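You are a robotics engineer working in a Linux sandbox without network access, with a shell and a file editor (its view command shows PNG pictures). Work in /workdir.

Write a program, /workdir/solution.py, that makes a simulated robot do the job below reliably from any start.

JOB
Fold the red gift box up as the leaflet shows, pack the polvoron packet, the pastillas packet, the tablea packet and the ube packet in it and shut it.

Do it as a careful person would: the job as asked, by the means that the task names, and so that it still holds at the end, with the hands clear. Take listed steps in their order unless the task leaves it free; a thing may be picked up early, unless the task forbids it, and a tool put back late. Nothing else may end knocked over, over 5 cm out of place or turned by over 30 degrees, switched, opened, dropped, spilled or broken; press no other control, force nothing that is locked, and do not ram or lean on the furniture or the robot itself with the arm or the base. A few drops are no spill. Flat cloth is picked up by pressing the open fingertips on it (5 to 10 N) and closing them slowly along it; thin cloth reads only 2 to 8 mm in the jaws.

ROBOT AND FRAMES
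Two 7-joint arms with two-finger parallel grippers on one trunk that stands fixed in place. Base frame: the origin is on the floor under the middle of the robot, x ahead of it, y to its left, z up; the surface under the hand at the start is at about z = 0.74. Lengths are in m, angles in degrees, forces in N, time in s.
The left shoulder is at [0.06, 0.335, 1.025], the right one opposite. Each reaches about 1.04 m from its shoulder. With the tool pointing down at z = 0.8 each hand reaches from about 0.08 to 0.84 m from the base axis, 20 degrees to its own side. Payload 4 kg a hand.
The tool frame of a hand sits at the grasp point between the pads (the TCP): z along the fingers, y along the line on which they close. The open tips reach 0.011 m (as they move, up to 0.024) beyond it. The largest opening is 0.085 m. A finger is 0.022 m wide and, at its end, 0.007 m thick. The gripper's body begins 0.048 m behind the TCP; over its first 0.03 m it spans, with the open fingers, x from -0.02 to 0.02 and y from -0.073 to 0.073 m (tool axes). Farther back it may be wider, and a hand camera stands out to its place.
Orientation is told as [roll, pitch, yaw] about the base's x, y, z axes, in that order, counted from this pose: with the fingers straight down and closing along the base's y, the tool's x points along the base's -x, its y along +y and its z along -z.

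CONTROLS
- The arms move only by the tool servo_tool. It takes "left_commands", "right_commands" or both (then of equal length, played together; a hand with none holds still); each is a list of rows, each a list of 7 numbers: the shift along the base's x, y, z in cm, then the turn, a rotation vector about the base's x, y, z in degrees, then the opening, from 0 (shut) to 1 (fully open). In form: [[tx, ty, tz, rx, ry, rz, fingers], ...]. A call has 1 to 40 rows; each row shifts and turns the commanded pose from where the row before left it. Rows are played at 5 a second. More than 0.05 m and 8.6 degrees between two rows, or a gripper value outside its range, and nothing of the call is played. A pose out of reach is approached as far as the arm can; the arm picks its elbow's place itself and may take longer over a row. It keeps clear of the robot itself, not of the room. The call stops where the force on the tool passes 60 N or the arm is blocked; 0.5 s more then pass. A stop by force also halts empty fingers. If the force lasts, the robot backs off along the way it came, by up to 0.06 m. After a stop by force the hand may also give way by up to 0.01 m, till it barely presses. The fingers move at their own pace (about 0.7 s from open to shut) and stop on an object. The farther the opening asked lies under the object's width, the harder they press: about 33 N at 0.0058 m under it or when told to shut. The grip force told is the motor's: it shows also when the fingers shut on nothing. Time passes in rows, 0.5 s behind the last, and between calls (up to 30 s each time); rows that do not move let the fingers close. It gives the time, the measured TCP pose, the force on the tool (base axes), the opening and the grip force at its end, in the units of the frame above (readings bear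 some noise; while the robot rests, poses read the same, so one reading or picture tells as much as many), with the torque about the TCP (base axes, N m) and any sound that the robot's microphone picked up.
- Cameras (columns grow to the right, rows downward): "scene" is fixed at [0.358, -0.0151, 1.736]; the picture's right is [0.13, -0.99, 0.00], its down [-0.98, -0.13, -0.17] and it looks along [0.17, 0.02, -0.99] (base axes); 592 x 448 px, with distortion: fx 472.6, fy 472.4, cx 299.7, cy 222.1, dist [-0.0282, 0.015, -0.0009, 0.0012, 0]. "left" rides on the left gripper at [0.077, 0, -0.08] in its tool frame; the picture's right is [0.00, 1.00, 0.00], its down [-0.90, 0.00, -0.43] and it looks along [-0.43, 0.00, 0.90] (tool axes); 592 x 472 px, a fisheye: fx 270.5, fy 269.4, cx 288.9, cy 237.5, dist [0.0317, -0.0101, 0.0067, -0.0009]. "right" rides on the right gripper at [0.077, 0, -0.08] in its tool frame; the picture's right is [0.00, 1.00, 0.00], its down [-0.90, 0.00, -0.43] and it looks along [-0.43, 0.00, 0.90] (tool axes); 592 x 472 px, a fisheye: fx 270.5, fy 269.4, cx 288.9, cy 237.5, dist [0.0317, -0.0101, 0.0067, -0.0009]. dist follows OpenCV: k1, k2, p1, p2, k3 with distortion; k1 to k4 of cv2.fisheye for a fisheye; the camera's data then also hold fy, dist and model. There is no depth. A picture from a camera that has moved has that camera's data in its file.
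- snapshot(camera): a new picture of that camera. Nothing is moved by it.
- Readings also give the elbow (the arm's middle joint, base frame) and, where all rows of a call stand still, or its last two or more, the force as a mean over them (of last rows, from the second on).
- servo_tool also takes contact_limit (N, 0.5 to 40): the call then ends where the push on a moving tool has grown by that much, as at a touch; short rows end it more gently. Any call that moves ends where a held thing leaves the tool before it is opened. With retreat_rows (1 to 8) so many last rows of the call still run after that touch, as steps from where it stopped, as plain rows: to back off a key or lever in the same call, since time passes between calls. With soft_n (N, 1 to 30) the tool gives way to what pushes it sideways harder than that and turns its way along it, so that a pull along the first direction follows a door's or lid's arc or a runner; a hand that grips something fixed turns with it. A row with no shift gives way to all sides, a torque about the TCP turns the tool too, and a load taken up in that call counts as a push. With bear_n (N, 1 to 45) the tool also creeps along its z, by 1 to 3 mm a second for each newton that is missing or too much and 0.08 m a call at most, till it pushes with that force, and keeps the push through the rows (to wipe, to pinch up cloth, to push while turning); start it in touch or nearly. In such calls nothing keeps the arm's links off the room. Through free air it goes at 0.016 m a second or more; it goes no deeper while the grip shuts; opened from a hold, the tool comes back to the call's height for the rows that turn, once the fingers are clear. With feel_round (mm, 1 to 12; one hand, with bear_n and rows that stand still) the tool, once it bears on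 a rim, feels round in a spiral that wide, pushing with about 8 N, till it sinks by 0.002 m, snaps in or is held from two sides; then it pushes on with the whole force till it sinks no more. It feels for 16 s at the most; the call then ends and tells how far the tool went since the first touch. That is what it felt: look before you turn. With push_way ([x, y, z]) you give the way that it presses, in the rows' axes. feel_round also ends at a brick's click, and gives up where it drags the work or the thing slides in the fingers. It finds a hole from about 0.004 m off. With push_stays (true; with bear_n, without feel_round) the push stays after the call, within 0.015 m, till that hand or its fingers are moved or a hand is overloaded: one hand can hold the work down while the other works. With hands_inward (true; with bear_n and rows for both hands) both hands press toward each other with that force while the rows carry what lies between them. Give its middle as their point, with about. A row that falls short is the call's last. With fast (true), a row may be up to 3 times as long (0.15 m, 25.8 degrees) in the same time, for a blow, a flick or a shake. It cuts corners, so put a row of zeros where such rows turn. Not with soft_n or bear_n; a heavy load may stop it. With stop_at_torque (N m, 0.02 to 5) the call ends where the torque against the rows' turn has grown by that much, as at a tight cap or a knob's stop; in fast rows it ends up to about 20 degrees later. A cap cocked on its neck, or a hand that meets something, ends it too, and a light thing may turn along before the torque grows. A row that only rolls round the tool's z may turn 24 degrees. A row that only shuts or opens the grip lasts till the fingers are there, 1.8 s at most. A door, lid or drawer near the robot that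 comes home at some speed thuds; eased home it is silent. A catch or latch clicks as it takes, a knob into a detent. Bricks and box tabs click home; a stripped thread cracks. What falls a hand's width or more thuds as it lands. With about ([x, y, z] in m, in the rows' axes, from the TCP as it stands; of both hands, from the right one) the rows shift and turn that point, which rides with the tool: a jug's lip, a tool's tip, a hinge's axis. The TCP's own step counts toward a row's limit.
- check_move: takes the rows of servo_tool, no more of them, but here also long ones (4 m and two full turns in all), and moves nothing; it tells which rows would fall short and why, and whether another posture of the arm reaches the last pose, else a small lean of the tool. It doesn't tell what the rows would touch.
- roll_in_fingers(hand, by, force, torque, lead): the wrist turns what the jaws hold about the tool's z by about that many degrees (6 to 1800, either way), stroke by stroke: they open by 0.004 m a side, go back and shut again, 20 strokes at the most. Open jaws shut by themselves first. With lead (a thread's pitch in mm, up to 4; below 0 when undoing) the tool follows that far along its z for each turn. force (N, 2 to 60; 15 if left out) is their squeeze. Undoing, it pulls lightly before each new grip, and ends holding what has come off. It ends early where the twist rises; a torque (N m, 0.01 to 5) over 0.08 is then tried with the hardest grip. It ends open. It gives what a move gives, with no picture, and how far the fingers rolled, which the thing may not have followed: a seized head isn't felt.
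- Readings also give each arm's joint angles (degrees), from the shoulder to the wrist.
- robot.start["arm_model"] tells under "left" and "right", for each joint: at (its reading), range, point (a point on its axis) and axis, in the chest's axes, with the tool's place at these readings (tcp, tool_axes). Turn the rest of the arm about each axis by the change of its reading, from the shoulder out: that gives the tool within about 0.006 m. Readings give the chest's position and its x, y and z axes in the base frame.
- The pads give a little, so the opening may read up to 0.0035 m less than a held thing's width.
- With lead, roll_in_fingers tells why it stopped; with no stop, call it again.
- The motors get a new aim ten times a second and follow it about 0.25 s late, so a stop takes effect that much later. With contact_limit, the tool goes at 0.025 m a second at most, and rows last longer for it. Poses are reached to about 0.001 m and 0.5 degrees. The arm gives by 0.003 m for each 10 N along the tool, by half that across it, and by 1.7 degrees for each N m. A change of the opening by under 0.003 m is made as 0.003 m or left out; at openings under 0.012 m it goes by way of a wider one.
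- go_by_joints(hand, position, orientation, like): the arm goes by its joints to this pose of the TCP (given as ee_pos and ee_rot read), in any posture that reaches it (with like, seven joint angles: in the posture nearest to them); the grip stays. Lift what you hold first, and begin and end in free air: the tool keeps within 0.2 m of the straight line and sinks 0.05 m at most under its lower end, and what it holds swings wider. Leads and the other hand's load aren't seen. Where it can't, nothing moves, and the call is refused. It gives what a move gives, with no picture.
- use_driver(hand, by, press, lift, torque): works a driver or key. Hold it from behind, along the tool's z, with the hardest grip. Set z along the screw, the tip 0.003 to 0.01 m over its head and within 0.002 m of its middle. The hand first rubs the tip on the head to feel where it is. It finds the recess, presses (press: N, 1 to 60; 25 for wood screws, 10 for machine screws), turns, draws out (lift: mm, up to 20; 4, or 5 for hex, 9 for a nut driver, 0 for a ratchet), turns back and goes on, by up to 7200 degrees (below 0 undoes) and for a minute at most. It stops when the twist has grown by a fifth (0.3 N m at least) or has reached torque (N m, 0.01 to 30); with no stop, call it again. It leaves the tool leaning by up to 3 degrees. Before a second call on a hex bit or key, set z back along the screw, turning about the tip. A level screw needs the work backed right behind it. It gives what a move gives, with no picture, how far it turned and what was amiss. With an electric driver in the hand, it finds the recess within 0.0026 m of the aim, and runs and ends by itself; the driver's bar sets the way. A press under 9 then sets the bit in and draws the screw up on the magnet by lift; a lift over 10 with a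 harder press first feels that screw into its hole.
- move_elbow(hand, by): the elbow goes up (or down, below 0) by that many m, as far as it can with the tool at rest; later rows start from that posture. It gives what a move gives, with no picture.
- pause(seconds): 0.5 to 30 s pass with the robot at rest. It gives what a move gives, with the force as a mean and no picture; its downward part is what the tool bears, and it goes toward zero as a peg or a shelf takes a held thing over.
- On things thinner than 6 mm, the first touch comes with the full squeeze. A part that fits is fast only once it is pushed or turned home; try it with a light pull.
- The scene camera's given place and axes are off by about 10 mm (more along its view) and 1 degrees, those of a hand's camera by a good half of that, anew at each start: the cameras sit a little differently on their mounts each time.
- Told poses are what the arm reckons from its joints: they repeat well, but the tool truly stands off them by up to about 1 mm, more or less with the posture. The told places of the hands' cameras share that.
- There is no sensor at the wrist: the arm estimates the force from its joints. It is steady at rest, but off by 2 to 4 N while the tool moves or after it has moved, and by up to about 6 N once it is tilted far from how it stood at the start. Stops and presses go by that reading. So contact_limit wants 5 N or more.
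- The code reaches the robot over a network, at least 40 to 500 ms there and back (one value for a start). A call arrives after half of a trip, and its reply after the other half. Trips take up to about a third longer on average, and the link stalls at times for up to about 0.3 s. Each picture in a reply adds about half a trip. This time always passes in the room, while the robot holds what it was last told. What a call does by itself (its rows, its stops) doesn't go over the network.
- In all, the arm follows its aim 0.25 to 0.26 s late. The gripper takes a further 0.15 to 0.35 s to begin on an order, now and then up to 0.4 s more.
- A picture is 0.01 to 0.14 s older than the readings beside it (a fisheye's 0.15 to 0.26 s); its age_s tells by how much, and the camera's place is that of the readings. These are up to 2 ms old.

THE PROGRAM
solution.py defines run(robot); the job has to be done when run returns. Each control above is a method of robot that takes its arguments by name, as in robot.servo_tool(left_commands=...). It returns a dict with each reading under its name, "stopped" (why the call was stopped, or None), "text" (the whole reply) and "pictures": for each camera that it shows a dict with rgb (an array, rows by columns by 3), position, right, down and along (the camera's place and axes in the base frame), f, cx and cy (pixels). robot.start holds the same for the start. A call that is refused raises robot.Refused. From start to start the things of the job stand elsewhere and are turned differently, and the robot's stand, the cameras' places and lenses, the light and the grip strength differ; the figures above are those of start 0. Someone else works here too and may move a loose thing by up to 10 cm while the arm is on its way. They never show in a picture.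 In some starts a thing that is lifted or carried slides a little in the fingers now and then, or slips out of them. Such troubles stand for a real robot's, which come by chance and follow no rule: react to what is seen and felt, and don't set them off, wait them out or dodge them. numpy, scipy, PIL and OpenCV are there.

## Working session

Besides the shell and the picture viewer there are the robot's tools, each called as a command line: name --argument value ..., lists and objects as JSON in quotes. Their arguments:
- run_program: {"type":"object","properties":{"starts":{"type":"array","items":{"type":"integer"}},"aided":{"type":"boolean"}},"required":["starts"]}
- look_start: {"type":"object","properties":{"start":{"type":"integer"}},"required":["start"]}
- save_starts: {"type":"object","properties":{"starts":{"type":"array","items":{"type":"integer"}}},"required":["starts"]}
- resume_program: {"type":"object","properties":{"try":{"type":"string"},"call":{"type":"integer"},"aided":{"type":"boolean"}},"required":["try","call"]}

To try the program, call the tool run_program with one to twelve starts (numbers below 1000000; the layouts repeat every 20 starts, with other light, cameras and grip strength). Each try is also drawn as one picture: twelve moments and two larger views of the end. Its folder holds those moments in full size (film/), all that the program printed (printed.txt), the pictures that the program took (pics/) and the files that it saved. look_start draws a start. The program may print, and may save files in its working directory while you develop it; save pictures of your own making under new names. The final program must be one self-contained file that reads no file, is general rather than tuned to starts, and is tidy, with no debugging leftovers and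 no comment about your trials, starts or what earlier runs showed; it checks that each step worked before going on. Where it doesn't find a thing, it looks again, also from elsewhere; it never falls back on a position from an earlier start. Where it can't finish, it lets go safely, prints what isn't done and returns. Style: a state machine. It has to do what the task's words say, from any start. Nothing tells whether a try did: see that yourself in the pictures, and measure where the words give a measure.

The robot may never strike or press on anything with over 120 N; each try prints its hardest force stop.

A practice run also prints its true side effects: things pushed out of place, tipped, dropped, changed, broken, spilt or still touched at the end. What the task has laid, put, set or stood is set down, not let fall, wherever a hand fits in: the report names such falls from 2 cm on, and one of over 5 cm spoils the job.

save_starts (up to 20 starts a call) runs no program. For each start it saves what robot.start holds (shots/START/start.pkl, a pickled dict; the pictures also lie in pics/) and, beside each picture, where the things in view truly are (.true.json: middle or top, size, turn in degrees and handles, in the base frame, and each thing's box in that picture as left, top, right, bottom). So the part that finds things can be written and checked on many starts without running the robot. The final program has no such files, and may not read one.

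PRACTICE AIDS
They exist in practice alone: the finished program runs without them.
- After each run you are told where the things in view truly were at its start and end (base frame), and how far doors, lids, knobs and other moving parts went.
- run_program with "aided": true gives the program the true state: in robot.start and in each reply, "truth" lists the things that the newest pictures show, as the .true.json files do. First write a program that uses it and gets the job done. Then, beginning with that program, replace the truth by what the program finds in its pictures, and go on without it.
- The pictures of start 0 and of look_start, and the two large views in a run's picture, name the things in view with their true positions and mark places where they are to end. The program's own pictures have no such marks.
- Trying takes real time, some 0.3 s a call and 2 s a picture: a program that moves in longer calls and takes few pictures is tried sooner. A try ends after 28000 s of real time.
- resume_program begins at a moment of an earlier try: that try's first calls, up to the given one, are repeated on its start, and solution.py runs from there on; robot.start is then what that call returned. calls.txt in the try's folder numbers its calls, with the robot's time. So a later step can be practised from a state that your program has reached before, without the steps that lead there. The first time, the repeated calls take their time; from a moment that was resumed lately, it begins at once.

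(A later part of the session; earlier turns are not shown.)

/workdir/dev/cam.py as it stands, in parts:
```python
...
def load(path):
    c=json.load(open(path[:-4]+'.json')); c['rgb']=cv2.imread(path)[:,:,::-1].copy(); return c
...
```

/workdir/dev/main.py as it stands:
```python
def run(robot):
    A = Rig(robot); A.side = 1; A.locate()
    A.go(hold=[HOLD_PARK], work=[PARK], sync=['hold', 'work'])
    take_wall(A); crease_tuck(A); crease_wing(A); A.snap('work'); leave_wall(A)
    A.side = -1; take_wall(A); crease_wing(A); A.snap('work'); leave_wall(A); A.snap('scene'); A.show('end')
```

```bash
cd /workdir; ls; ls runs | tail -5; cat dev/mk.sh; echo ----; cat dev/lib1.py
```

```text
__pycache__
dev
pics
runs
shots
solution.py
start0
030_start1
031_start1
032_start1
033_start1
034_start1
cd /workdir
python3 - "$@" <<'P' > solution.py
import sys,glob,pickle,os
st=None; n=0
if len(sys.argv)>2:
    n=int(sys.argv[2]); f=glob.glob('runs/%s_*/state.pkl'%sys.argv[1])
    if f: st=pickle.load(open(f[0],'rb'))[n]
print('STATE = %r\nCALL = %d'%(st,n))
P
cat dev/lib1.py dev/steps.py dev/main.py >> solution.py; python3 -m py_compile solution.py
----
import numpy as np, cv2, pickle, re
from scipy.spatial.transform import Rotation as Rot
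np.set_printoptions(suppress=True, linewidth=200)
R0 = np.diag([-1.0, 1.0, -1.0]); UP = np.array([0, 0, 1.0])
def unit(v):
    v = np.asarray(v, float); return v / np.linalg.norm(v)
def rpy_to_R(rpy): return Rot.from_euler('xyz', rpy, degrees=True).as_matrix() @ R0
def rot(axis, deg): return Rot.from_rotvec(unit(axis) * np.radians(deg)).as_matrix()
def sin(a): return np.sin(np.radians(a))
def cos(a): return np.cos(np.radians(a))
def reach(w): return 11 + np.sqrt(57.5**2 - (37 - (85 - w) / 2)**2) - 44
def ori(lean=0, to=(1, 0), yaw=0):
    """box-frame tool axes: yaw 0 = camera to the front; then the hand leans towards 'to'."""
    R = rot(UP, yaw) @ np.array([[0, -1, 0], [-1, 0, 0], [0, 0, -1.0]]).T
    return rot(np.cross(UP, [*to, 0]), lean) @ R
def corners(w): return np.array([[x, s * (w / 2 + y), 0] for x in (-11, 11) for s in (-1, 1) for y in (0, 7)])
def G(p, R, w=0, touch=None, off=None):
    """pose with the tips' middle at p; touch: the tips' foremost point along that direction lies in p's plane; off: tool point placed at p"""
    p = np.array(p, float)
    if touch is not None:
        d = unit(touch); p = p - d * (corners(w) @ R.T @ d).max()
    if off is not None: p = p - R @ np.array(off, float)
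    return p - R[:, 2] * reach(w), R, w
NAMES = {'front wall': 'F', 'back wall': 'B', 'lid': 'Lid', 'tuck flap': 'Tuck'}
def short(n): return NAMES.get(n) or ''.join(w[0] for w in n.split()).upper()
class Rig:
    def __init__(s, robot):
        s.robot = robot; s.last = robot.start; s.pose = {}; s.w = {}; s.ang = {}
        for h in ('left', 'right'):
            s.pose[h] = s.meas(h); s.w[h] = min(85, robot.start[h + '_grip_width'] * 1000) * (robot.start[h + '_gripper_force'] < 10)
        s.c = np.zeros(3); s.R = np.eye(3); s.n = 0; s.log = {}; s.mem = {}
        if STATE: s.__dict__.update(pickle.loads(STATE)); s.log[s.n] = STATE
        else: s.locate()
        s.n = CALL
    def keep(s):
        s.n += 1; s.log[s.n] = pickle.dumps({k: getattr(s, k) for k in ('pose', 'w', 'c', 'R', 'side', 'ang', 'n', 'mem')}); pickle.dump(s.log, open('state.pkl', 'wb'))
    def meas(s, h): return np.array(s.last[h + '_ee_pos'], float) * 1000, rpy_to_R(s.last[h + '_ee_rot'])
    def truth_pose(s):
        T = {t['name'][13:]: t for t in s.last['truth'] if t['name'].startswith('red')}
        if '' not in T: return s.c, np.degrees(np.arctan2(s.R[1, 0], s.R[0, 0])), 0
        b = T['']; c = np.array([*b['centre'][:2], 0.74]) * 1000; yaw = np.radians(b['yaw'])
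        if yaw > 0: yaw -= np.pi
        flat = {'left outer wall': (-93.2, 0), 'right outer wall': (93.2, 0), 'back wall': (0, 59), 'front wall': (0, -59), 'left inner wall': (-163.1, 0), 'right inner wall': (163.1, 0), 'left wall top': (-156.2, 0), 'right wall top': (156.2, 0), 'lid': (0, 121.9), 'tuck flap': (0, 236.6)}
        a, w = [(0, 0)], [c[:2]]
        for n, q in flat.items():
            if n in T and T[n]['pivot'][2] < 0.7435: a.append(q); w.append(np.array(T[n]['pivot'][:2]) * 1000)
        a = np.array(a) @ [1, 1j]; w = np.array(w) @ [1, 1j]
        if len(a) > 3:
            yaw = np.angle(np.sum((w - w.mean()) * np.conj(a - a.mean()))); z = w.mean() - a.mean() * np.exp(1j * yaw); c[:2] = z.real, z.imag
        return c, np.degrees(yaw), b['tilt']
    def locate(s):
        s.c, yaw, _ = s.truth_pose(); s.R = rot(UP, yaw)
    side = 1
    def hand(s, h): return h if h in ('left', 'right') else ('right' if (h == 'work') == (s.side > 0) else 'left')
    @property
    def M(s): return s.R @ np.diag([s.side, 1, 1.0])
    def cmd(s, h):
        h = s.hand(h); p, R = s.pose[h]; return s.M.T @ (p - s.c), s.M.T @ R @ np.diag([1, s.side, 1.0]), s.w[h]
    def real(s, h):
        h = s.hand(h); p, R = s.meas(h); return s.M.T @ (p - s.c), s.M.T @ R @ np.diag([1, s.side, 1.0]), s.w[h]
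    def width(s, h): return s.last[s.hand(h) + '_grip_width'] * 1000
    def shifted(s, h, d, w=None):
        p, R, w0 = s.cmd(h); return p + np.array(d, float), R, w0 if w is None else w
    def force(s, h): return s.M.T @ np.array(s.last[s.hand(h) + '_wrist_force'])
    def track(s, h, way, step, turn):
        p, R = s.pose[h]; w0 = s.w[h]; out = []
        for (p1, R1, w) in way:
            p1 = s.c + s.M @ p1; R1 = s.M @ R1 @ np.diag([1, s.side, 1.0])
            rv = Rot.from_matrix(R1 @ R.T).as_rotvec(degrees=True)
            n = int(max(1, np.ceil(np.linalg.norm(p1 - p) / step), np.ceil(np.linalg.norm(rv) / turn)))
            out += [(p + (p1 - p) * k, Rot.from_rotvec(rv * k, degrees=True).as_matrix() @ R, w0 + (w - w0) * k) for k in np.arange(1, n + 1) / n]
            p, R, w0 = p1, R1, w
        return out
    def rows(s, h, track):
        p, R = s.pose[h]; out = []
        for p1, R1, w in track:
            out.append([float(x) for x in (*((p1 - p) / 10), *Rot.from_matrix(R1 @ R.T).as_rotvec(degrees=True), min(1, max(0, w / 85)))]); p, R = p1, R1
        s.pose[h] = p, R; s.w[h] = w
        return out
    def go(s, hold=None, work=None, step=35, turn=7.5, tag=None, sync=(), **kw):
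        T = {h: s.track(h, w, step, turn) for h, w in ((s.hand('hold'), hold), (s.hand('work'), work)) if w is not None}
        n = max(len(r) for r in T.values()); i = 0
        for h in T: T[h] += [T[h][-1]] * (n - len(T[h]))
        while i < n:
            s.last = s.robot.servo_tool(**{h + '_commands': s.rows(h, T[h][i:i + 40]) for h in T}, **kw)
            note = ' // '.join(l for l in s.last['text'].split('\n') if not l.startswith(('time_s', 'left_', 'right_', 'chest', 'left joints allow', 'right joints allow')))
            if note: print('NOTE', note[:300])
            short_ = 'out of reach' in note or 'short by' in note
            if s.last['stopped'] or short_:
                for h in T: s.pose[h] = s.meas(h)
            s.keep()
            if 'left the tool' in note: i += int(re.search(r'stopped in row (\d+)', note)[1]) - 1; continue
            if s.last['stopped'] or short_:
                if 'contact_limit' not in kw: s.show('FAIL', T); s.snap('scene'); raise SystemExit
                break
            i += 40
        if tag is not None: s.show('%d %s' % (s.n, tag), T)
        for h in sync: s.pose[s.hand(h)] = s.meas(s.hand(h))
        s.n -= 1; s.keep()
        return s.last
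    def show(s, tag, hands=()):
        info = ''
        for h in hands:
            e = s.M.T @ (s.meas(h)[0] - s.pose[h][0])
            info += ' %s e(%.0f %.0f %.0f) F(%.0f %.0f %.0f) w%.0f/%.0f' % (h[0].upper(), *e, *s.force(h), s.width(h), s.last[h + '_gripper_force'])
        c, yaw, tilt = s.truth_pose(); d = s.R.T @ (c - s.c)
        parts = []
        for t in s.last['truth']:
            if 'now' in t:
                n = short(t['name'][13:])
                if abs(t['now'] - s.ang.get(n, 0)) > 1.5: parts.append('%s %.0f' % (n, t['now'])); s.ang[n] = t['now']
        print('%s:%s | box %.0f %.0f %.1f%s |' % (tag, info, d[0], d[1], yaw - np.degrees(np.arctan2(s.R[1, 0], s.R[0, 0])), ' tilt %s' % tilt if tilt else ''), ' '.join(sorted(parts)))
    def snap(s, *cams):
        for c in cams: r = s.robot.snapshot(camera=c if c == 'scene' else s.hand(c)); s.last = {**s.last, 'truth': r['truth']}; s.keep()
    def free(s, h, up=45):
        s.go(**{h: [s.shifted(h, (0, 0, up))]}); s.pose[s.hand(h)] = s.meas(s.hand(h))
    def press(s, h, u, v, R, w=0, force=25, side=(0, 0), z=3, above=40):
        s.go(**{h: [G((u, v, z + above), R, w, -UP)]})
        s.go(**{h: [G((u, v, z + 4), R, w, -UP)]}, step=15); f0 = s.force(h)
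        s.go(**{h: [G((u, v, z - 0.25 * force), R, w, -UP)]}, step=5)
        for k in range(2):
            e = np.array([*side, force]) - (s.force(h) - f0)
            s.go(**{h: [s.shifted(h, -e * [0.45, 0.45, 0.38])]}, step=4, tag='press' if k else None)
def wall_pt(hinge, out, along, a, r, t=1.5):
    """point on the outer face of a panel folded by a; hinge point, outward direction when flat"""
    out = np.array([*out, 0.0]); d = out * cos(a) + UP * sin(a); n = -out * sin(a) + UP * cos(a)
    return np.array(hinge, float) + np.array(along, float) + d * r - n * t, n
def aim(d, cam):
    """tool axes for a hand that stands along d from its tips, with the camera towards cam"""
    z = -unit(d); x = unit(np.array(cam, float) - z * (z @ cam)); return np.array([x, np.cross(z, x), z]).T
def mix(keys, a):
    k = np.array(keys, float); return np.array([np.interp(a, k[:, 0], k[:, i]) for i in range(1, k.shape[1])])
def turned(pose, point, axis, deg, shift=(0, 0, 0)):
    p, R, w = pose; r = rot(axis, deg); return r @ (p - point) + point + np.array(shift, float), r @ R, w
def opened(pose, w): return pose[0], pose[1], w
def backed(pose, d, w=None): return pose[0] - pose[1][:, 2] * d, pose[1], pose[2] if w is None else w
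def rect(u0,u1,v0,v1): return [(u0,v0),(u1,v0),(u1,v1),(u0,v1)]
PAN={'base':(None,None,None,rect(-93.2,93.2,-59,59)),
 'F':('base',(0,-59),(0,-1),rect(-90,90,-121.3,-59)),
 'B':('base',(0,59),(0,1),rect(-90,90,59,121.9)),
 'Lid':('B',(0,121.9),(0,1),rect(-83,83,121.9,236.6)),
 'Tuck':('Lid',(0,236.6),(0,1),[(-79,236.6),(79,236.6),(79,275),(73,289),(59,295),(-59,295),(-73,289),(-79,275)])}
for S,s in (('L',-1),('R',1)):
    m=lambda P:[(s*a,b) for a,b in P]
    ear=[(90,61.5),(144.5,61.5),(144.5,105),(120,119),(90,119)]
    PAN[S+'FE']=('F',(s*90,0),(s,0),m([(a,-b) for a,b in ear])); PAN[S+'BE']=('B',(s*90,0),(s,0),m(ear))
    PAN[S+'OW']=('base',(s*93.2,0),(s,0),m(rect(93.2,156.2,-59,59)))
    PAN[S+'WT']=(S+'OW',(s*156.2,0),(s,0),m(rect(156.2,163.1,-55,55)))
    PAN[S+'IW']=(S+'WT',(s*163.1,0),(s,0),m(rect(163.1,223.5,-54,54)))
    PAN[S+'LW']=('Lid',(s*81.7,0),(s,0),m([(81.7,124),(90,124),(104,130),(118,145),(137,175),(137,213),(85,231),(81.7,231)]))
def frames(ang):
    T={'base':(np.eye(3),np.array([0,0,1.5]))}
    for n,(par,h,o,_) in PAN.items():
        if par:
            Rp,tp=T[par]; r=rot(np.cross([*o,0],UP),ang.get(n,0)); h=np.array([*h,0.]); T[n]=(Rp@r,tp+Rp@(h-r@h))
    return T
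def on(ang,n,u,v,t=0):
    R,p=frames(ang)[n]; return p+R@[u,v,t]
```

```bash
cd /workdir; cat dev/steps.py; echo -----; cat dev/main.py; echo ----; cat dev/cam.py; echo ---; cat dev/m.py
```

```text
U_, V_ = np.array([1.0, 0, 0]), np.array([0, 1.0, 0])
def arc(hinge, out, R, off, w, angles, radii, along=(0, 0, 0)):
    return [G(wall_pt(hinge, out, along, a, r)[0], R, w, off=off) for a, r in zip(angles, np.broadcast_to(radii, len(angles)))]
FH = (25, -59, 1.5)
def front_pose(a, r, lean=0): return G(wall_pt(FH, (0, -1), (0, 0, 0), a, r)[0], ori(lean, (.3, -1)), 0, off=(-11, 0, 0))
def front_wall(A):
    R = ori(); o = (-11, 0, 0); RH = ori(28, (0, 1))
    A.go(hold=[G((-10, 10, 80), RH, 85)], work=[G((25, -130, 80), R, 0, off=o)])
    A.press('hold', 10, 10, RH, 85, 32, side=(0, 4))
    A.go(work=[G((25, -130, 10), R, 0, off=o)]); A.go(work=[G((25, -128, 0), R, 0, off=o)], step=5)
    A.go(work=[front_pose(0, 53)], step=3, tag='push')
    A.go(work=[front_pose(a, 53) for a in range(3, 25, 3)], step=3, tag='peel')
    A.go(work=[front_pose(a, 72) for a in (24, 0)], step=8)
    A.go(work=[front_pose(0, 56)], step=4)
    A.go(work=[front_pose(a, r) for a, r in zip(range(4, 45, 4), np.linspace(55, 48, 11))], tag='44')
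    A.go(work=[front_pose(a, 48, np.interp(a, [44, 100], [0, 28])) for a in range(50, 137, 6)], tag='134')
    A.go(work=[front_pose(a, 50, 28) for a in range(124, 50, -12)] + [backed(front_pose(50, 55, 28), 70)], tag='free')
    A.go(hold=[A.shifted('hold', (0, 0, 15)), A.shifted('hold', (-30, 0, 110))], work=[G((200, -60, 150), ori(), 0)], tag='clear')
FHINGE = np.array([0, -59, 1.5])
GU = [-32]
def regrip(A): GU[0] += (A.real('hold')[0] - grip()[0])[0]
def grip(a=90, lean=18): return turned(G((GU[0], -59, 28), ori(lean, (-1, 0), 90), 0), FHINGE, U_, 90 - a)
def take_front(A, a, lean=18):
    g = grip(a, lean)
    A.go(hold=[backed(g, 70, 50)]); A.go(hold=[opened(g, 50)], step=15); A.go(hold=[opened(g, 10), g, g, g], tag='pinch')
def pivots(A):
    for t in A.last['truth']:
        if 'now' in t: print(short(t['name'][13:]), np.round(A.M.T @ (np.array(t['pivot']) * 1000 - A.c)), t['now'], end='; ')
    print()
def rolled(pose, k): return turned(pose, np.array([-120, 0, 0.]), V_, -14 * k, (0, 0, 5 * k))
def ear_pose(b, e, w=0, swing=25):
    R, t = frames({'B': b, 'RBE': e})['RBE']; d = R @ [cos(swing), sin(swing), 0]
    return G(t + R @ [108, 96, 0], aim(d, R[:, 1]), 0)[:2] + (w,)
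def ear_at(b): return np.interp(b, [15, 60, 110, 165], [36, 15, -5, -42])
def back_a(A):
    take_front(A, 64, 0)
    g = grip(60, 0)
    A.go(hold=[rolled(g, k) for k in (.3, .6, 1)], work=[backed(rolled(ear_pose(0, 18, 55), 1), 70)], tag='roll')
    e = rolled(ear_pose(0, 18, 55), 1)
    A.go(work=[e], step=15, tag='in')
    A.go(work=[opened(e, 10), opened(e, 0), opened(e, 0), opened(e, 0)], tag='ear')
    A.go(hold=[rolled(g, k) for k in (.75, .5, .25, 0)], work=[rolled(ear_pose(14 * (1 - k), 36 - 18 * k), k) for k in (.75, .5, .25, 0)], tag='down')
    A.go(hold=[opened(g, 50), opened(g, 50), backed(g, 70, 50), G((-10, -40, 100), ori(25, (0, -1), 0), 85, -UP), G((-10, -25, 70), ori(25, (0, -1), 0), 85, -UP)], tag='let go')
    A.press('hold', -10, -25, ori(25, (0, -1), 0), 85, 32)
    for b0, b1 in ((20, 60), (65, 110), (115, 140), (145, 150), (155, 155), (160, 160), (165, 165)):
        A.go(work=[ear_pose(b, ear_at(b)) for b in range(b0, b1 + 1, 5)], tag=b1)
        if b1 in (110, 150): A.snap('scene')
        if np.linalg.norm(A.force('work')) > 30: break
    A.go(work=[ear_pose(b, ear_at(b)) for b in range(b1 - 7, 88, -7)], tag='back')
    e = ear_pose(88, ear_at(88), 50)
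    A.go(work=[e, e, backed(e, 70)], tag='off'); A.snap('scene', 'work'); A.show('end')
PARK = G((230, -40, 170), ori(10, (1, 0)), 0)
def mirror(pose): p, R, w = pose; return p * [-1, 1, 1], np.diag([-1, 1, 1.0]) @ R @ np.diag([1, -1, 1.0]), w
HOLD_PARK = mirror(PARK)
def hold_front(A, a):
    take_front(A, a); A.go(hold=[grip(b) for b in np.linspace(a, 90, 5)], tag='upright')
def let_go(A, a=62):
    g = grip(a); A.go(hold=[grip(b) for b in np.linspace(90, a, 4)] + [opened(g, 45), opened(g, 45), backed(g, 80, 45), HOLD_PARK], tag='let go')
def ear_push(back, wall, e, gap=0):
    n = 'RBE' if back else 'RFE'; R, t = frames({n[1]: wall, n: e})[n]
    k = mix([(-30, .7, 0), (20, .7, .05), (90, .4, -.1), (170, .2, -.35)] if back else [(-30, .25, -.2), (0, .25, -.2), (90, .3, 0), (170, .25, .2)], e)
    return G(t + R @ [130, (79 if back else -89), -1.5 - gap], aim([*k, 1], -V_), 0, touch=R[:, 2])
def fold_ear(A, back, wall, e0, top=166):
    p = ear_push(back, wall, e0, 12); out = np.array([60, 0, 25]) if back else np.array([20, -10, 60])
    A.go(work=[(p[0] + out + [30, 0, 60], p[1], 0), (p[0] + out, p[1], 0), p], step=25)
    A.go(work=[ear_push(back, wall, e) for e in np.linspace(e0, 90, 10)], tag='ear 90')
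    A.go(work=[ear_push(back, wall, e) for e in np.linspace(100, top, 8)], tag='ear top')
    p = ear_push(back, wall, 75, 5)
    A.go(work=[ear_push(back, wall, e) for e in np.linspace(top - 12, 75, 7)] + [p, backed(p, 70)], tag='ear free')
def ears(A):
    fold_ear(A, True, 78, -18); fold_ear(A, False, 90, -5); A.go(work=[PARK])
def side_pose(u, z, w, tilt, v=0):
    R = ori(tilt, (1, 0)); return G((u, v, z), R, w, off=(0, (w / 2 + 3.5) * np.sign(-R[0, 1]), 0))
SIDE = [(203, 20, 0, 45), (186, 55, 0, 42), (160, 84, 35, 35), (128, 100, 65, 28), (92, 104, 75, 22), (66, 96, 75, 15), (54, 75, 72, 12), (49, 58, 55, 8), (53, 42, 42, 3), (61, 24, 31, 0), (62, 7, 30, 0)]
def ears_grip(k, w=0, u=-90): return G((u, 16 - 12 * k, 31 - 20 * k), ori(34 - 18 * k, (0, -1), 180), 0)[:2] + (w,)
def take_ears(A):
    g = mirror(ears_grip(0, 40, -94))
    A.go(work=[G((150, -20, 150), ori(0, (0, -1), -90), 20), (g[0] + [0, 0, 80], g[1], 40), g], step=25, tag='at ears')
    g = mirror(ears_grip(0, 0, -91))
    A.go(work=[opened(g, 12), g, g, g], tag='pinched')
    A.go(work=[mirror(ears_grip(k)) for k in (.25, .5, .75, 1)], step=4, tag='pressed')
    A.go(work=[A.shifted('work', (0, 0, -6))], step=4, tag='more'); A.go(work=[mirror(ears_grip(1))], tag='back')
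    g = grip(90); A.go(hold=[opened(g, 45), opened(g, 45), backed(g, 80, 45), HOLD_PARK], tag='let go')
    A.side = -A.side
def side(A, g):
    roll = lambda a: turned(g, np.array([-93, 0, 0.]), V_, -a, (0, 0, a / 3))
    A.go(hold=[roll(3), roll(6), roll(9)], work=[side_pose(245, 90, 0, 45)], tag='roll', sync=['work'])
    A.go(work=[side_pose(238, 30, 0, 45), side_pose(*SIDE[0])], step=12, tag='under')
    A.go(hold=[roll(6), roll(3), g], tag='down')
    A.go(work=[side_pose(*k) for k in SIDE[1:5]], step=8, tag='up')
    A.go(work=[side_pose(*k) for k in SIDE[5:8]], step=6, tag='over')
    A.go(work=[side_pose(*k) for k in SIDE[8:]], step=5, tag='deep')
    for w in (24, 20, 16, 12, 8): A.go(work=[side_pose(91.5 - w, 7 + (24 - w) / 5, w, 0)] * 3, tag=w)
    p = opened(side_pose(81.3, 10, 10, 0), 0)
    A.go(work=[p] * 3, tag='pinch')
    q = G((90, 0, 85), ori(), 36)
    A.go(work=[opened(p, 36)] * 3 + [q, G((89, 0, 90), ori(), 0), G((89, 0, 90), ori(), 0)], tag='open', sync=['work'])
    A.go(work=[G((89, 0, 72), ori(), 0)])
    A.go(work=[G((89, 0, 57), ori(), 0)], step=3, tag='press')
    A.go(work=[G((89, 0, 100), ori(), 0)], tag='off')
WALL_GRIP = G((-89.8, -12, 40), ori(8, (0, -1), 0), 10)[:2] + (0,)
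def take_wall(A):
    g = WALL_GRIP
    A.go(hold=[backed(g, 70, 40), opened(g, 40)], work=[PARK], step=25); A.go(hold=[opened(g, 14), g, g, g], tag='wall')
def lid_frame(lid, part='Lid', **k): return frames({'B': 90, 'Lid': lid, **k})[part]
def tuck_pose(lid, t, w=0):
    R, p = lid_frame(lid, 'Tuck', Tuck=t)
    return G(p + R @ [54, 264, 0], aim(R @ [cos(28), sin(28), 0], R[:, 1]), 0)[:2] + (w,)
def crease_tuck(A, lid=-19):
    p = tuck_pose(lid, 0, 45)
    A.go(work=[G((240, 60, 230), aim((1, 0, 1), (-1, 0, 0)), 45), backed(p, 60)], sync=['work']); A.go(work=[p], step=20)
    A.go(work=[opened(p, 10)] + [opened(p, 0)] * 3, tag='tuck')
    A.go(work=[tuck_pose(lid, t) for t in np.linspace(7, 119, 17)], tag='folded')
    p = tuck_pose(lid, 60, 40)
    A.go(work=[tuck_pose(lid, t) for t in np.linspace(112, 60, 8)] + [p, p, p, backed(p, 60)], tag='free')
def wing_pose(lid, u, n, w, psi, up=160):
    R, p = lid_frame(lid); H = aim(R @ [cos(psi) * cos(15), sin(15), -sin(psi) * cos(15)], R[:, 1])
    return G(p + R @ [u, up, n], H, w, off=(0, (w / 2 + 3.5) * np.sign(H[:, 1] @ R[:, 2]), 0))
WING = [(150, -22, 32, 22), (116, -20, 32, 22), (114, -4, 32, 22), (111, 14, 32, 20), (101, 27, 32, 15), (85, 33, 32, 8), (68, 33, 32, 2), (54, 32, 32, 0), (48, 22, 21, 0), (47, 10, 8, 0)]
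def crease_wing(A, lid=-19):
    p = wing_pose(lid, *WING[0])
    A.go(work=[(p[0] + [60, 0, 40], p[1], 32), p], sync=['work'])
    for k in WING[1:]: A.go(work=[wing_pose(lid, *k)] * (1 + 3 * (k[2] < 10)), step=6, tag=k)
    A.go(work=[wing_pose(lid, *k) for k in (WING[8], WING[7], WING[7], WING[6], WING[5], (150, 33, 32, 8))], step=10, tag='free')
def leave_wall(A):
    g = opened(WALL_GRIP, 40); A.go(hold=[g, g, g, backed(g, 60), HOLD_PARK], work=[PARK])
-----
def run(robot):
    A = Rig(robot); A.side = 1; A.locate()
    A.go(hold=[HOLD_PARK], work=[PARK], sync=['hold', 'work'])
    take_wall(A); crease_tuck(A); crease_wing(A); A.snap('work'); leave_wall(A)
    A.side = -1; take_wall(A); crease_wing(A); A.snap('work'); leave_wall(A); A.snap('scene'); A.show('end')
----
import numpy as np, cv2, json
def load(path):
    c=json.load(open(path[:-4]+'.json')); c['rgb']=cv2.imread(path)[:,:,::-1].copy(); return c
def project(c,P):
    P=np.asarray(P,float); d=P.reshape(-1,3)-np.array(c['position'])
    x,y,z=d@np.array(c['right']),d@np.array(c['down']),d@np.array(c['along'])
    k=c['dist']
    if c['model']=='fisheye':
        r=np.hypot(x,y)+1e-12; t=np.arctan2(r,z); t2=t*t
        td=t*(1+t2*(k[0]+t2*(k[1]+t2*(k[2]+t2*k[3]))))
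        u,v=x/r*td,y/r*td
    else:
        x,y=x/z,y/z; r2=x*x+y*y; s=1+r2*(k[0]+r2*(k[1]+r2*k[4]))
        u=x*s+2*k[2]*x*y+k[3]*(r2+2*x*x); v=y*s+k[2]*(r2+2*y*y)+2*k[3]*x*y
    return np.stack([c['cx']+c['f']*u,c['cy']+c['fy']*v],-1).reshape(P.shape[:-1]+(2,))
def ortho(c,origin,ex,ey,xr,yr,res):
    xs=np.arange(xr[0],xr[1],res); ys=np.arange(yr[1],yr[0],-res)
    X,Y=np.meshgrid(xs,ys)
    P=np.array(origin)+X[...,None]*np.array(ex)+Y[...,None]*np.array(ey)
    uv=project(c,P).astype(np.float32)
    return cv2.remap(c['rgb'],uv[...,0],uv[...,1],cv2.INTER_CUBIC)
---
import sys, cv2, glob, numpy as np
# usage: m.py run  n_last | idx list ; montage of pics
d=sorted(glob.glob('/workdir/runs/%s_*'%sys.argv[1]))[0] if sys.argv[1]!='-' else sorted(glob.glob('/workdir/runs/*'))[-1]
fs=[f for f in sorted(glob.glob(d+'/pics/*.png')) if '/000_' not in f]
sel=sys.argv[2] if len(sys.argv)>2 else ':'
sc=float(sys.argv[3]) if len(sys.argv)>3 else 1
cols=int(sys.argv[4]) if len(sys.argv)>4 else 3
fs=eval('fs[%s]'%sel) if ':' in sel else [fs[int(i)] for i in sel.split(',')]
ims=[]
for f in fs:
    im=cv2.imread(f)
    if 'scene' in f: im=cv2.copyMakeBorder(im,0,24,0,0,0)
    else: im=cv2.rotate(im,cv2.ROTATE_180)
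    im=cv2.resize(im,None,fx=sc,fy=sc,interpolation=cv2.INTER_AREA if sc<1 else cv2.INTER_CUBIC)
    cv2.putText(im,f.split('/')[-1][:-4],(3,15),0,.5,(0,255,255),1); ims.append(im)
cols=min(cols,len(ims))
while len(ims)%cols: ims.append(np.zeros_like(ims[0]))
cv2.imwrite('/workdir/dev/a.png',np.vstack([np.hstack(ims[i:i+cols]) for i in range(0,len(ims),cols)]))
```

View /workdir/start0/pics/000_scene.png

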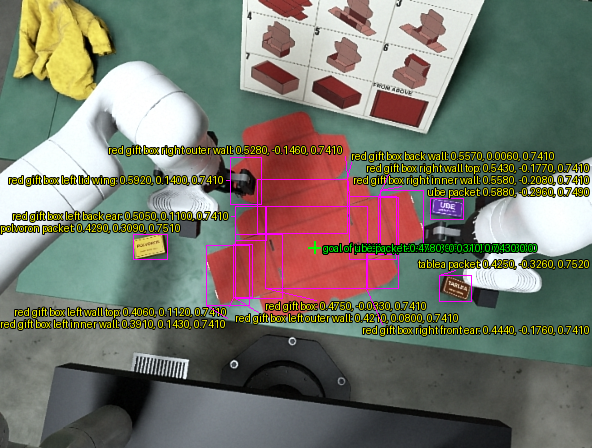

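```bash
cd /workdir; tail -30 runs/034_start1/printed.txt; tail -8 runs/034_start1/calls.txt; ls runs/034_start1/pics runs/034_start1/film; cat dev/geo.py; cat dev/t.py
```

```text
129 wall: L e(1 0 -0) F(-0 -1 -0) w10/27 | box 1 0 0.0 | 
132 tuck: R e(1 -0 -0) F(-0 -0 2) w3/22 | box 1 0 0.0 | 
133 folded: R e(1 -0 0) F(-3 -1 7) w3/22 | box 1 0 -0.0 | Lid -17 Tuck 118
134 free: R e(1 -1 -0) F(-1 -0 4) w40/0 | box 1 0 0.0 | Tuck 59
136 (116, -20, 32, 22): R e(0 0 1) F(-2 -0 1) w33/0 | box 1 0 0.0 | 
137 (114, -4, 32, 22): R e(-0 -1 0) F(-2 -0 2) w33/0 | box 1 0 -0.0 | RLW 5
138 (111, 14, 32, 20): R e(1 0 0) F(-0 -0 2) w33/0 | box 2 -2 -1.0 tilt 1 | RLW 14
139 (101, 27, 32, 15): R e(2 0 0) F(2 3 3) w33/0 | box 0 -1 -1.0 tilt 2 | RLW 34
140 (85, 33, 32, 8): R e(1 0 -0) F(2 0 2) w33/0 | box -0 1 -0.0 tilt 2 | RLW 78
141 (68, 33, 32, 2): R e(1 -0 0) F(0 -0 3) w33/1 | box -0 1 1.0 tilt 1 | RLW 117
142 (54, 32, 32, 0): R e(0 -1 1) F(1 -2 4) w33/1 | box 1 1 1.0 tilt 1 | RLW 136
143 (48, 22, 21, 0): R e(1 -0 0) F(0 -2 3) w22/0 | box 1 0 -0.0 | Lid -20 RLW 151
144 (47, 10, 8, 0): R e(1 -0 0) F(0 -0 3) w8/6 | box 1 0 -0.0 | RLW 172
145 free: R e(1 -1 0) F(-4 -2 4) w32/0 | box 1 0 -0.0 | RLW 90
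149 wall: R e(-1 -1 1) F(-0 0 2) w10/27 | box -0 -0 0.0 | 
151 (116, -20, 32, 22): L e(0 1 1) F(-0 2 -2) w33/0 | box -0 -0 0.1 | 
152 (114, -4, 32, 22): L e(-0 0 0) F(-2 2 -3) w32/0 | box 0 -1 0.3 | LLW 2
153 (111, 14, 32, 20): L e(0 0 -0) F(-2 4 -2) w32/0 | box 0 -3 2.0 tilt 1 | LLW 14
154 (101, 27, 32, 15): L e(2 1 -0) F(1 5 -2) w33/0 | box 1 -3 1.0 tilt 1 | LLW 39 RLW 93
155 (85, 33, 32, 8): L e(1 1 -0) F(3 4 -2) w32/0 | box 1 -1 1.0 tilt 1 | LLW 82
156 (68, 33, 32, 2): L e(1 1 -1) F(2 2 -3) w33/0 | box 1 1 -0.0 tilt 1 | LLW 116 RLW 91
157 (54, 32, 32, 0): L e(0 0 0) F(0 0 -3) w33/1 | box 0 0 -0.0 tilt 1 | LLW 135
158 (48, 22, 21, 0): L e(0 -0 0) F(1 0 -3) w21/0 | box 0 0 -0.0 tilt 1 | LLW 151
159 (47, 10, 8, 0): L e(0 0 0) F(-0 2 -2) w8/4 | box 0 0 -0.0 tilt 1 | LLW 172
160 free: L e(-0 -0 -0) F(-2 1 -3) w32/0 | box 1 -1 -0.2 | LLW 90
end: | box 0 -1 -0.2 | 
156 320.8 s servo_tool
157 322.2 s servo_tool
158 323.2 s servo_tool
159 324.6 s servo_tool
160 327.9 s servo_tool
161 328.0 s snapshot
162 331.9 s servo_tool
163 331.9 s snapshot
runs/034_start1/film:
00_209s.png
01_220s.png
02_233s.png
03_246s.png
04_262s.png
05_276s.png
06_276s.png
07_291s.png
08_308s.png
09_325s.png
10_332s.png
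11_332s.png

runs/034_start1/pics:
189_right.json
189_right.png
206_left.json
206_left.png
208_scene.json
208_scene.png
STATE=None; CALL=0
exec(open('/workdir/dev/lib1.py').read())
from scipy.spatial import cKDTree
def box_pts(x,y,d,st=4):
    g=[np.linspace(a,b,max(2,int((b-a)/st)+1)) for a,b in (x,y,d)]
    P=np.stack(np.meshgrid(*g,indexing='ij'),-1); m=np.ones(P.shape[:3],bool); m[1:-1,1:-1,1:-1]=False
    return P[m]
_gc={}
def grip_pts(w):
    w=round(w)
    if w in _gc: return _gc[w]
    h=w/2; L=reach(w); palm=L+48; P={}
    f=[box_pts((-11,11),(h,h+7),(0,37.5),3),box_pts((-11,11),(h+7,h+12),(6,45),3)]
    lk=[]
    for d in np.arange(45,palm+30,4):
        yo=np.interp(d,[45,51,palm+16,palm+30],[h+20,h+30,61+12*w/85,55]); yi=np.interp(d,[45,palm],[h,0]) if d<palm else 0
        lk.append(box_pts((-20,20),(yi,yo),(d,d+.1),6))
    mir=lambda Q:np.vstack([Q,Q*[1,-1,1]])
    P['fing']=mir(np.vstack(f)); P['link']=mir(np.vstack(lk))
    a=np.linspace(0,2*np.pi,32)
    P['body']=np.array([[r*np.cos(t),r*np.sin(t),d] for d in np.arange(palm+20,L+330,8) for r in [40 if d<palm+70 else 47] for t in a])
    P['cam']=box_pts((59,95),(-18,18),(L+80-18,L+80+18),6)
    P['vis']=box_pts((40,85),(-45,45),(L+135,L+170),8)
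    _gc[w]={k:np.c_[Q[:,0],Q[:,1],L-Q[:,2]] for k,Q in P.items()}
    return _gc[w]
def world(pose): p,R,w=pose; return {k:Q@R.T+p for k,Q in grip_pts(w).items()}
def pdist(Q,poly):
    poly=np.array(poly,float); q=Q[:,:2]; a=poly; b=np.roll(poly,-1,0); e=b-a
    t=np.clip(((q[:,None]-a)*e).sum(-1)/(e*e).sum(-1),0,1); d=np.linalg.norm(q[:,None]-a-t[...,None]*e,axis=-1).min(1)
    c=e[:,0]*(q[:,None,1]-a[:,1])-e[:,1]*(q[:,None,0]-a[:,0]); ins=(c>=0).all(1)|(c<=0).all(1)
    return np.hypot(np.where(ins,0,d),np.maximum(abs(Q[:,2])-1.5,0))
def clear(pose,ang,other=None,lim=12,skip=()):
    W=world(pose); T=frames(ang); out={}
    for k,Q in W.items():
        if k!='fing' and Q[:,2].min()<lim: out[k+'-table']=Q[:,2].min()
        for n,(R,t) in T.items():
            if k+'-'+n in skip: continue
            q=(Q-t)@R; q=q[abs(q[:,2])<lim+2]
            if len(q):
                d=pdist(q,PAN[n][3]).min()
                if d<lim: out[k+'-'+n]=d
    if other is not None:
        d=cKDTree(np.vstack(list(world(other).values()))).query(np.vstack(list(W.values())),distance_upper_bound=60)[0].min()
        if d<60: out['hands']=d
    return {k:round(float(v)) for k,v in out.items()}
def wrist(h,pose,c=(476,0)):
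    p,R,w=pose; q=p-R[:,2]*310; q=np.array([c[0]+q[1],c[1]-q[0],740+q[2]])
    return round(np.linalg.norm(q-[60,335 if h=='left' else -335,1025])),np.round(q)
def draw(scenes,path='/workdir/dev/a.png',sc=0.8):
    rows=[]
    for ang,poses in scenes:
        T=frames(ang); row=[]
        for ax,o in (((0,1),(260,300)),((0,2),(260,330)),((1,2),(220,330))):
            im=np.full((int(460*sc),int(520*sc),3),255,np.uint8); f=lambda P:np.c_[(P[:,ax[0]]+o[0])*sc,(o[1]-P[:,ax[1]])*sc].astype(np.int32)
            for pose,col in zip(poses,((200,120,0),(0,150,0))):
                q=f(np.vstack(list(world(pose).values()))); q=q[(q>=0).all(1)&(q[:,0]<im.shape[1])&(q[:,1]<im.shape[0])]; im[q[:,1],q[:,0]]=col
            for n,(R,t) in T.items(): cv2.polylines(im,[f(np.c_[PAN[n][3],np.zeros(len(PAN[n][3]))]@R.T+t)],True,(0,0,220),1)
            row.append(im)
        rows.append(np.hstack(row))
    cv2.imwrite(path,np.vstack(rows))
exec(open('/workdir/dev/geo.py').read()); exec(open('/workdir/dev/steps.py').read())
BOX={'F':90,'B':90,'Lid':-19,**{s+k:90 for s in 'LR' for k in ('FE','BE','OW','WT','IW')}}
H=WALL_GRIP; print(clear(H,{**BOX,'LLW':90,'Tuck':60}))
for t in (0,60,119):
    P=tuck_pose(-19,t); print(t,wrist('right',P),clear(P,{**BOX,'Tuck':t},H))
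for k,a in zip(WING,(0,0,0,25,55,90,115,135,150,170)):
    P=wing_pose(-19,*k); print(k,wrist('right',P),clear(P,{**BOX,'Tuck':60,'RLW':a},H))
```

```bash
cd /workdir; python3 dev/m.py 034 : 1 3; ls pics | head; python3 - <<'P'
import json
t=json.load(open('shots/1/pics/000_scene.true.json'))
print(json.dumps(t)[:3500])
P
```

```text
{"time_s": 0.0, "things": [{"name": "red gift box", "centre": [0.476, 0.006, 0.741], "size": [0.186, 0.118, 0.003], "yaw": -93.0, "tilt": 0, "foot_top_z": [0.74, 0.743], "box": [259, 191, 345, 276]}, {"name": "polvoron packet", "centre": [0.434, 0.3, 0.751], "size": [0.062, 0.04, 0.022], "yaw": -98.0, "tilt": 0, "foot_top_z": [0.74, 0.762], "box": [196, 152, 224, 181]}, {"name": "red gift box inside", "top": [0.48, 0.006, 0.743], "size": [0.142, 0.091], "yaw": -93.0}, {"name": "pastillas packet", "centre": [0.599, 0.321, 0.75], "size": [0.06, 0.036, 0.02], "yaw": -95.0, "tilt": 0, "foot_top_z": [0.74, 0.76], "box": [244, 109, 262, 129]}, {"name": "tablea packet", "centre": [0.449, -0.297, 0.752], "size": [0.052, 0.036, 0.024], "yaw": -86.0, "tilt": 0, "foot_top_z": [0.74, 0.764], "box": [373, 314, 402, 341]}, {"name": "ube packet", "centre": [0.56, -0.273, 0.749], "size": [0.064, 0.032, 0.018], "yaw": -115.0, "tilt": 0, "foot_top_z": [0.74, 0.758], "box": [401, 283, 418, 301]}, {"name": "red gift box left inner wall", "centre": [0.486, 0.2, 0.741], "handles": [[0.487, 0.223, 0.741]], "moves": "turns", "axis": [1.0, -0.05, 0.0], "pivot": [0.484, 0.169, 0.741], "now": 0.0, "shut_open": [90.0, 0.0], "box": [228, 159, 275, 201]}, {"name": "red gift box left wall top", "centre": [0.484, 0.166, 0.741], "moves": "turns", "axis": [1.0, -0.05, 0.0], "pivot": [0.484, 0.162, 0.741], "now": 0.0, "shut_open": [90.0, 0.0], "box": [242, 174, 276, 203]},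 {"name": "red gift box left outer wall", "centre": [0.482, 0.131, 0.741], "moves": "turns", "axis": [1.0, -0.05, 0.0], "pivot": [0.481, 0.099, 0.741], "now": -0.0, "shut_open": [90.0, 0.0], "box": [242, 174, 294, 221]}, {"name": "red gift box left back ear", "centre": [0.571, 0.118, 0.741], "handles": [[0.568, 0.139, 0.741]], "moves": "turns", "axis": [1.0, -0.05, 0.0], "pivot": [0.572, 0.091, 0.741], "now": 0.0, "shut_open": [90.0, 0.0], "box": [282, 167, 312, 191]}, {"name": "red gift box left front ear", "centre": [0.393, 0.127, 0.741], "handles": [[0.398, 0.147, 0.741]], "moves": "turns", "axis": [1.0, -0.05, 0.0], "pivot": [0.39, 0.101, 0.741], "now": -0.0, "shut_open": [90.0, 0.0], "box": [233, 209, 259, 238]}, {"name": "red gift box right inner wall", "centre": [0.467, -0.188, 0.741], "handles": [[0.465, -0.211, 0.741]], "moves": "turns", "axis": [-1.0, 0.05, 0.0], "pivot": [0.468, -0.157, 0.741], "now": 0.0, "shut_open": [90.0, 0.0], "box": [331, 264, 378, 314]}, {"name": "red gift box right wall top", "centre": [0.468, -0.153, 0.741], "moves": "turns", "axis": [-1.0, 0.05, 0.0], "pivot": [0.468, -0.15, 0.741], "now": 0.0, "shut_open": [90.0, 0.0], "box": [330, 263, 364, 296]}, {"name": "red gift box right outer wall", "centre": [0.47, -0.119, 0.741], "moves": "turns", "axis": [-1.0, 0.05, 0.0], "pivot": [0.472, -0.087, 0.741], "now": -0.0, "shut_open": [90.0, 0.0], "box": [310, 244, 364, 296]}, {"name": "red gift box right back ear", "centre": [0.559, -0.114, 0.741], "handles": [[0.555, -0.135, 0.741]], "moves": "turns", "axis": [-1.0, 0.05, 0.0], "pivot": [0.563, -0.088, 0.741], "now": 0.0, "shut_open": [90.0, 0.0], "box": [345, 226, 373, 256]}, {"name": "red gift box left lid wing", "centre": [0.661, 0.102, 0.741], "handles": [[0.675, 0.124, 0.741]], "moves":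 "turns", "axis": [1.0, -0.05, 0.0], "pivot": [0.658, 0.079, 0.741], "now": 0.0, "shut_open": [90.0, 0.0], "box": [312, 144, 345, 178]}]}
```

View /workdir/dev/a.png

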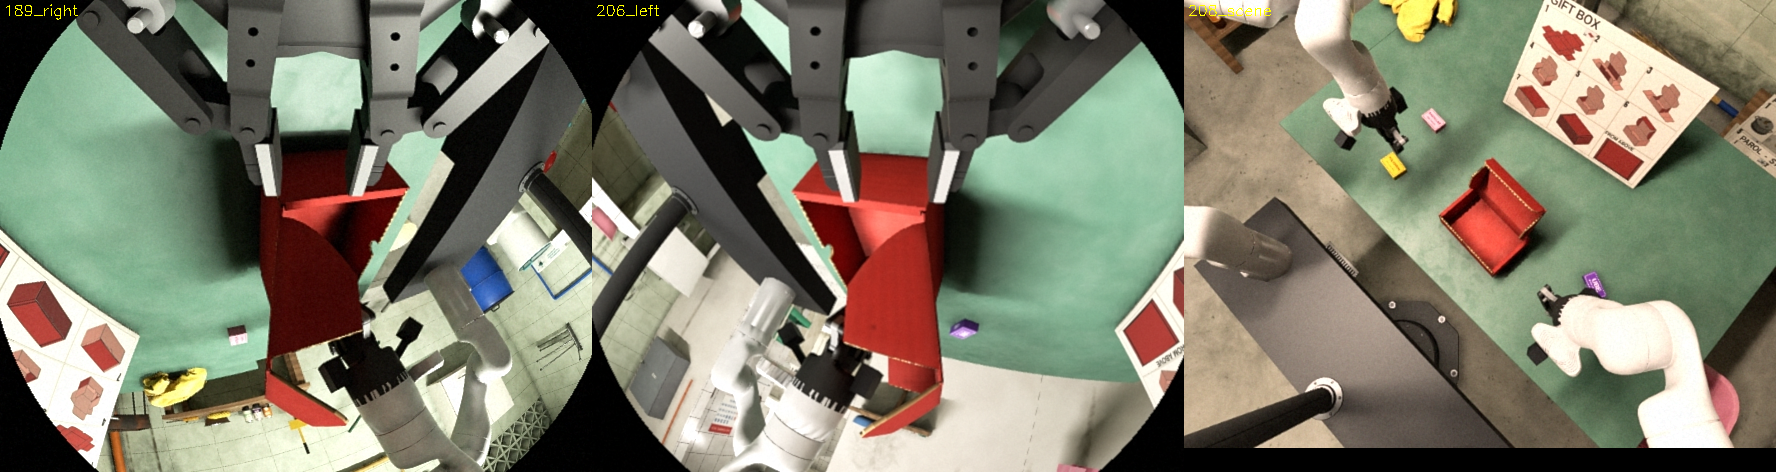

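```bash
cd /workdir; python3 - <<'P'
import cv2,numpy as np
a=cv2.rotate(cv2.imread('runs/034_start1/pics/189_right.png'),cv2.ROTATE_180)[130:450,230:450]
b=cv2.rotate(cv2.imread('runs/034_start1/pics/206_left.png'),cv2.ROTATE_180)[130:450,180:400]
c=cv2.imread('runs/034_start1/pics/208_scene.png')[0:200,310:540]
cv2.imwrite('dev/a.png',np.hstack([cv2.resize(x,(int(x.shape[1]*800/x.shape[0]),800),interpolation=cv2.INTER_CUBIC) for x in (a,b,c)]))
P
```

```text
(no output)
```

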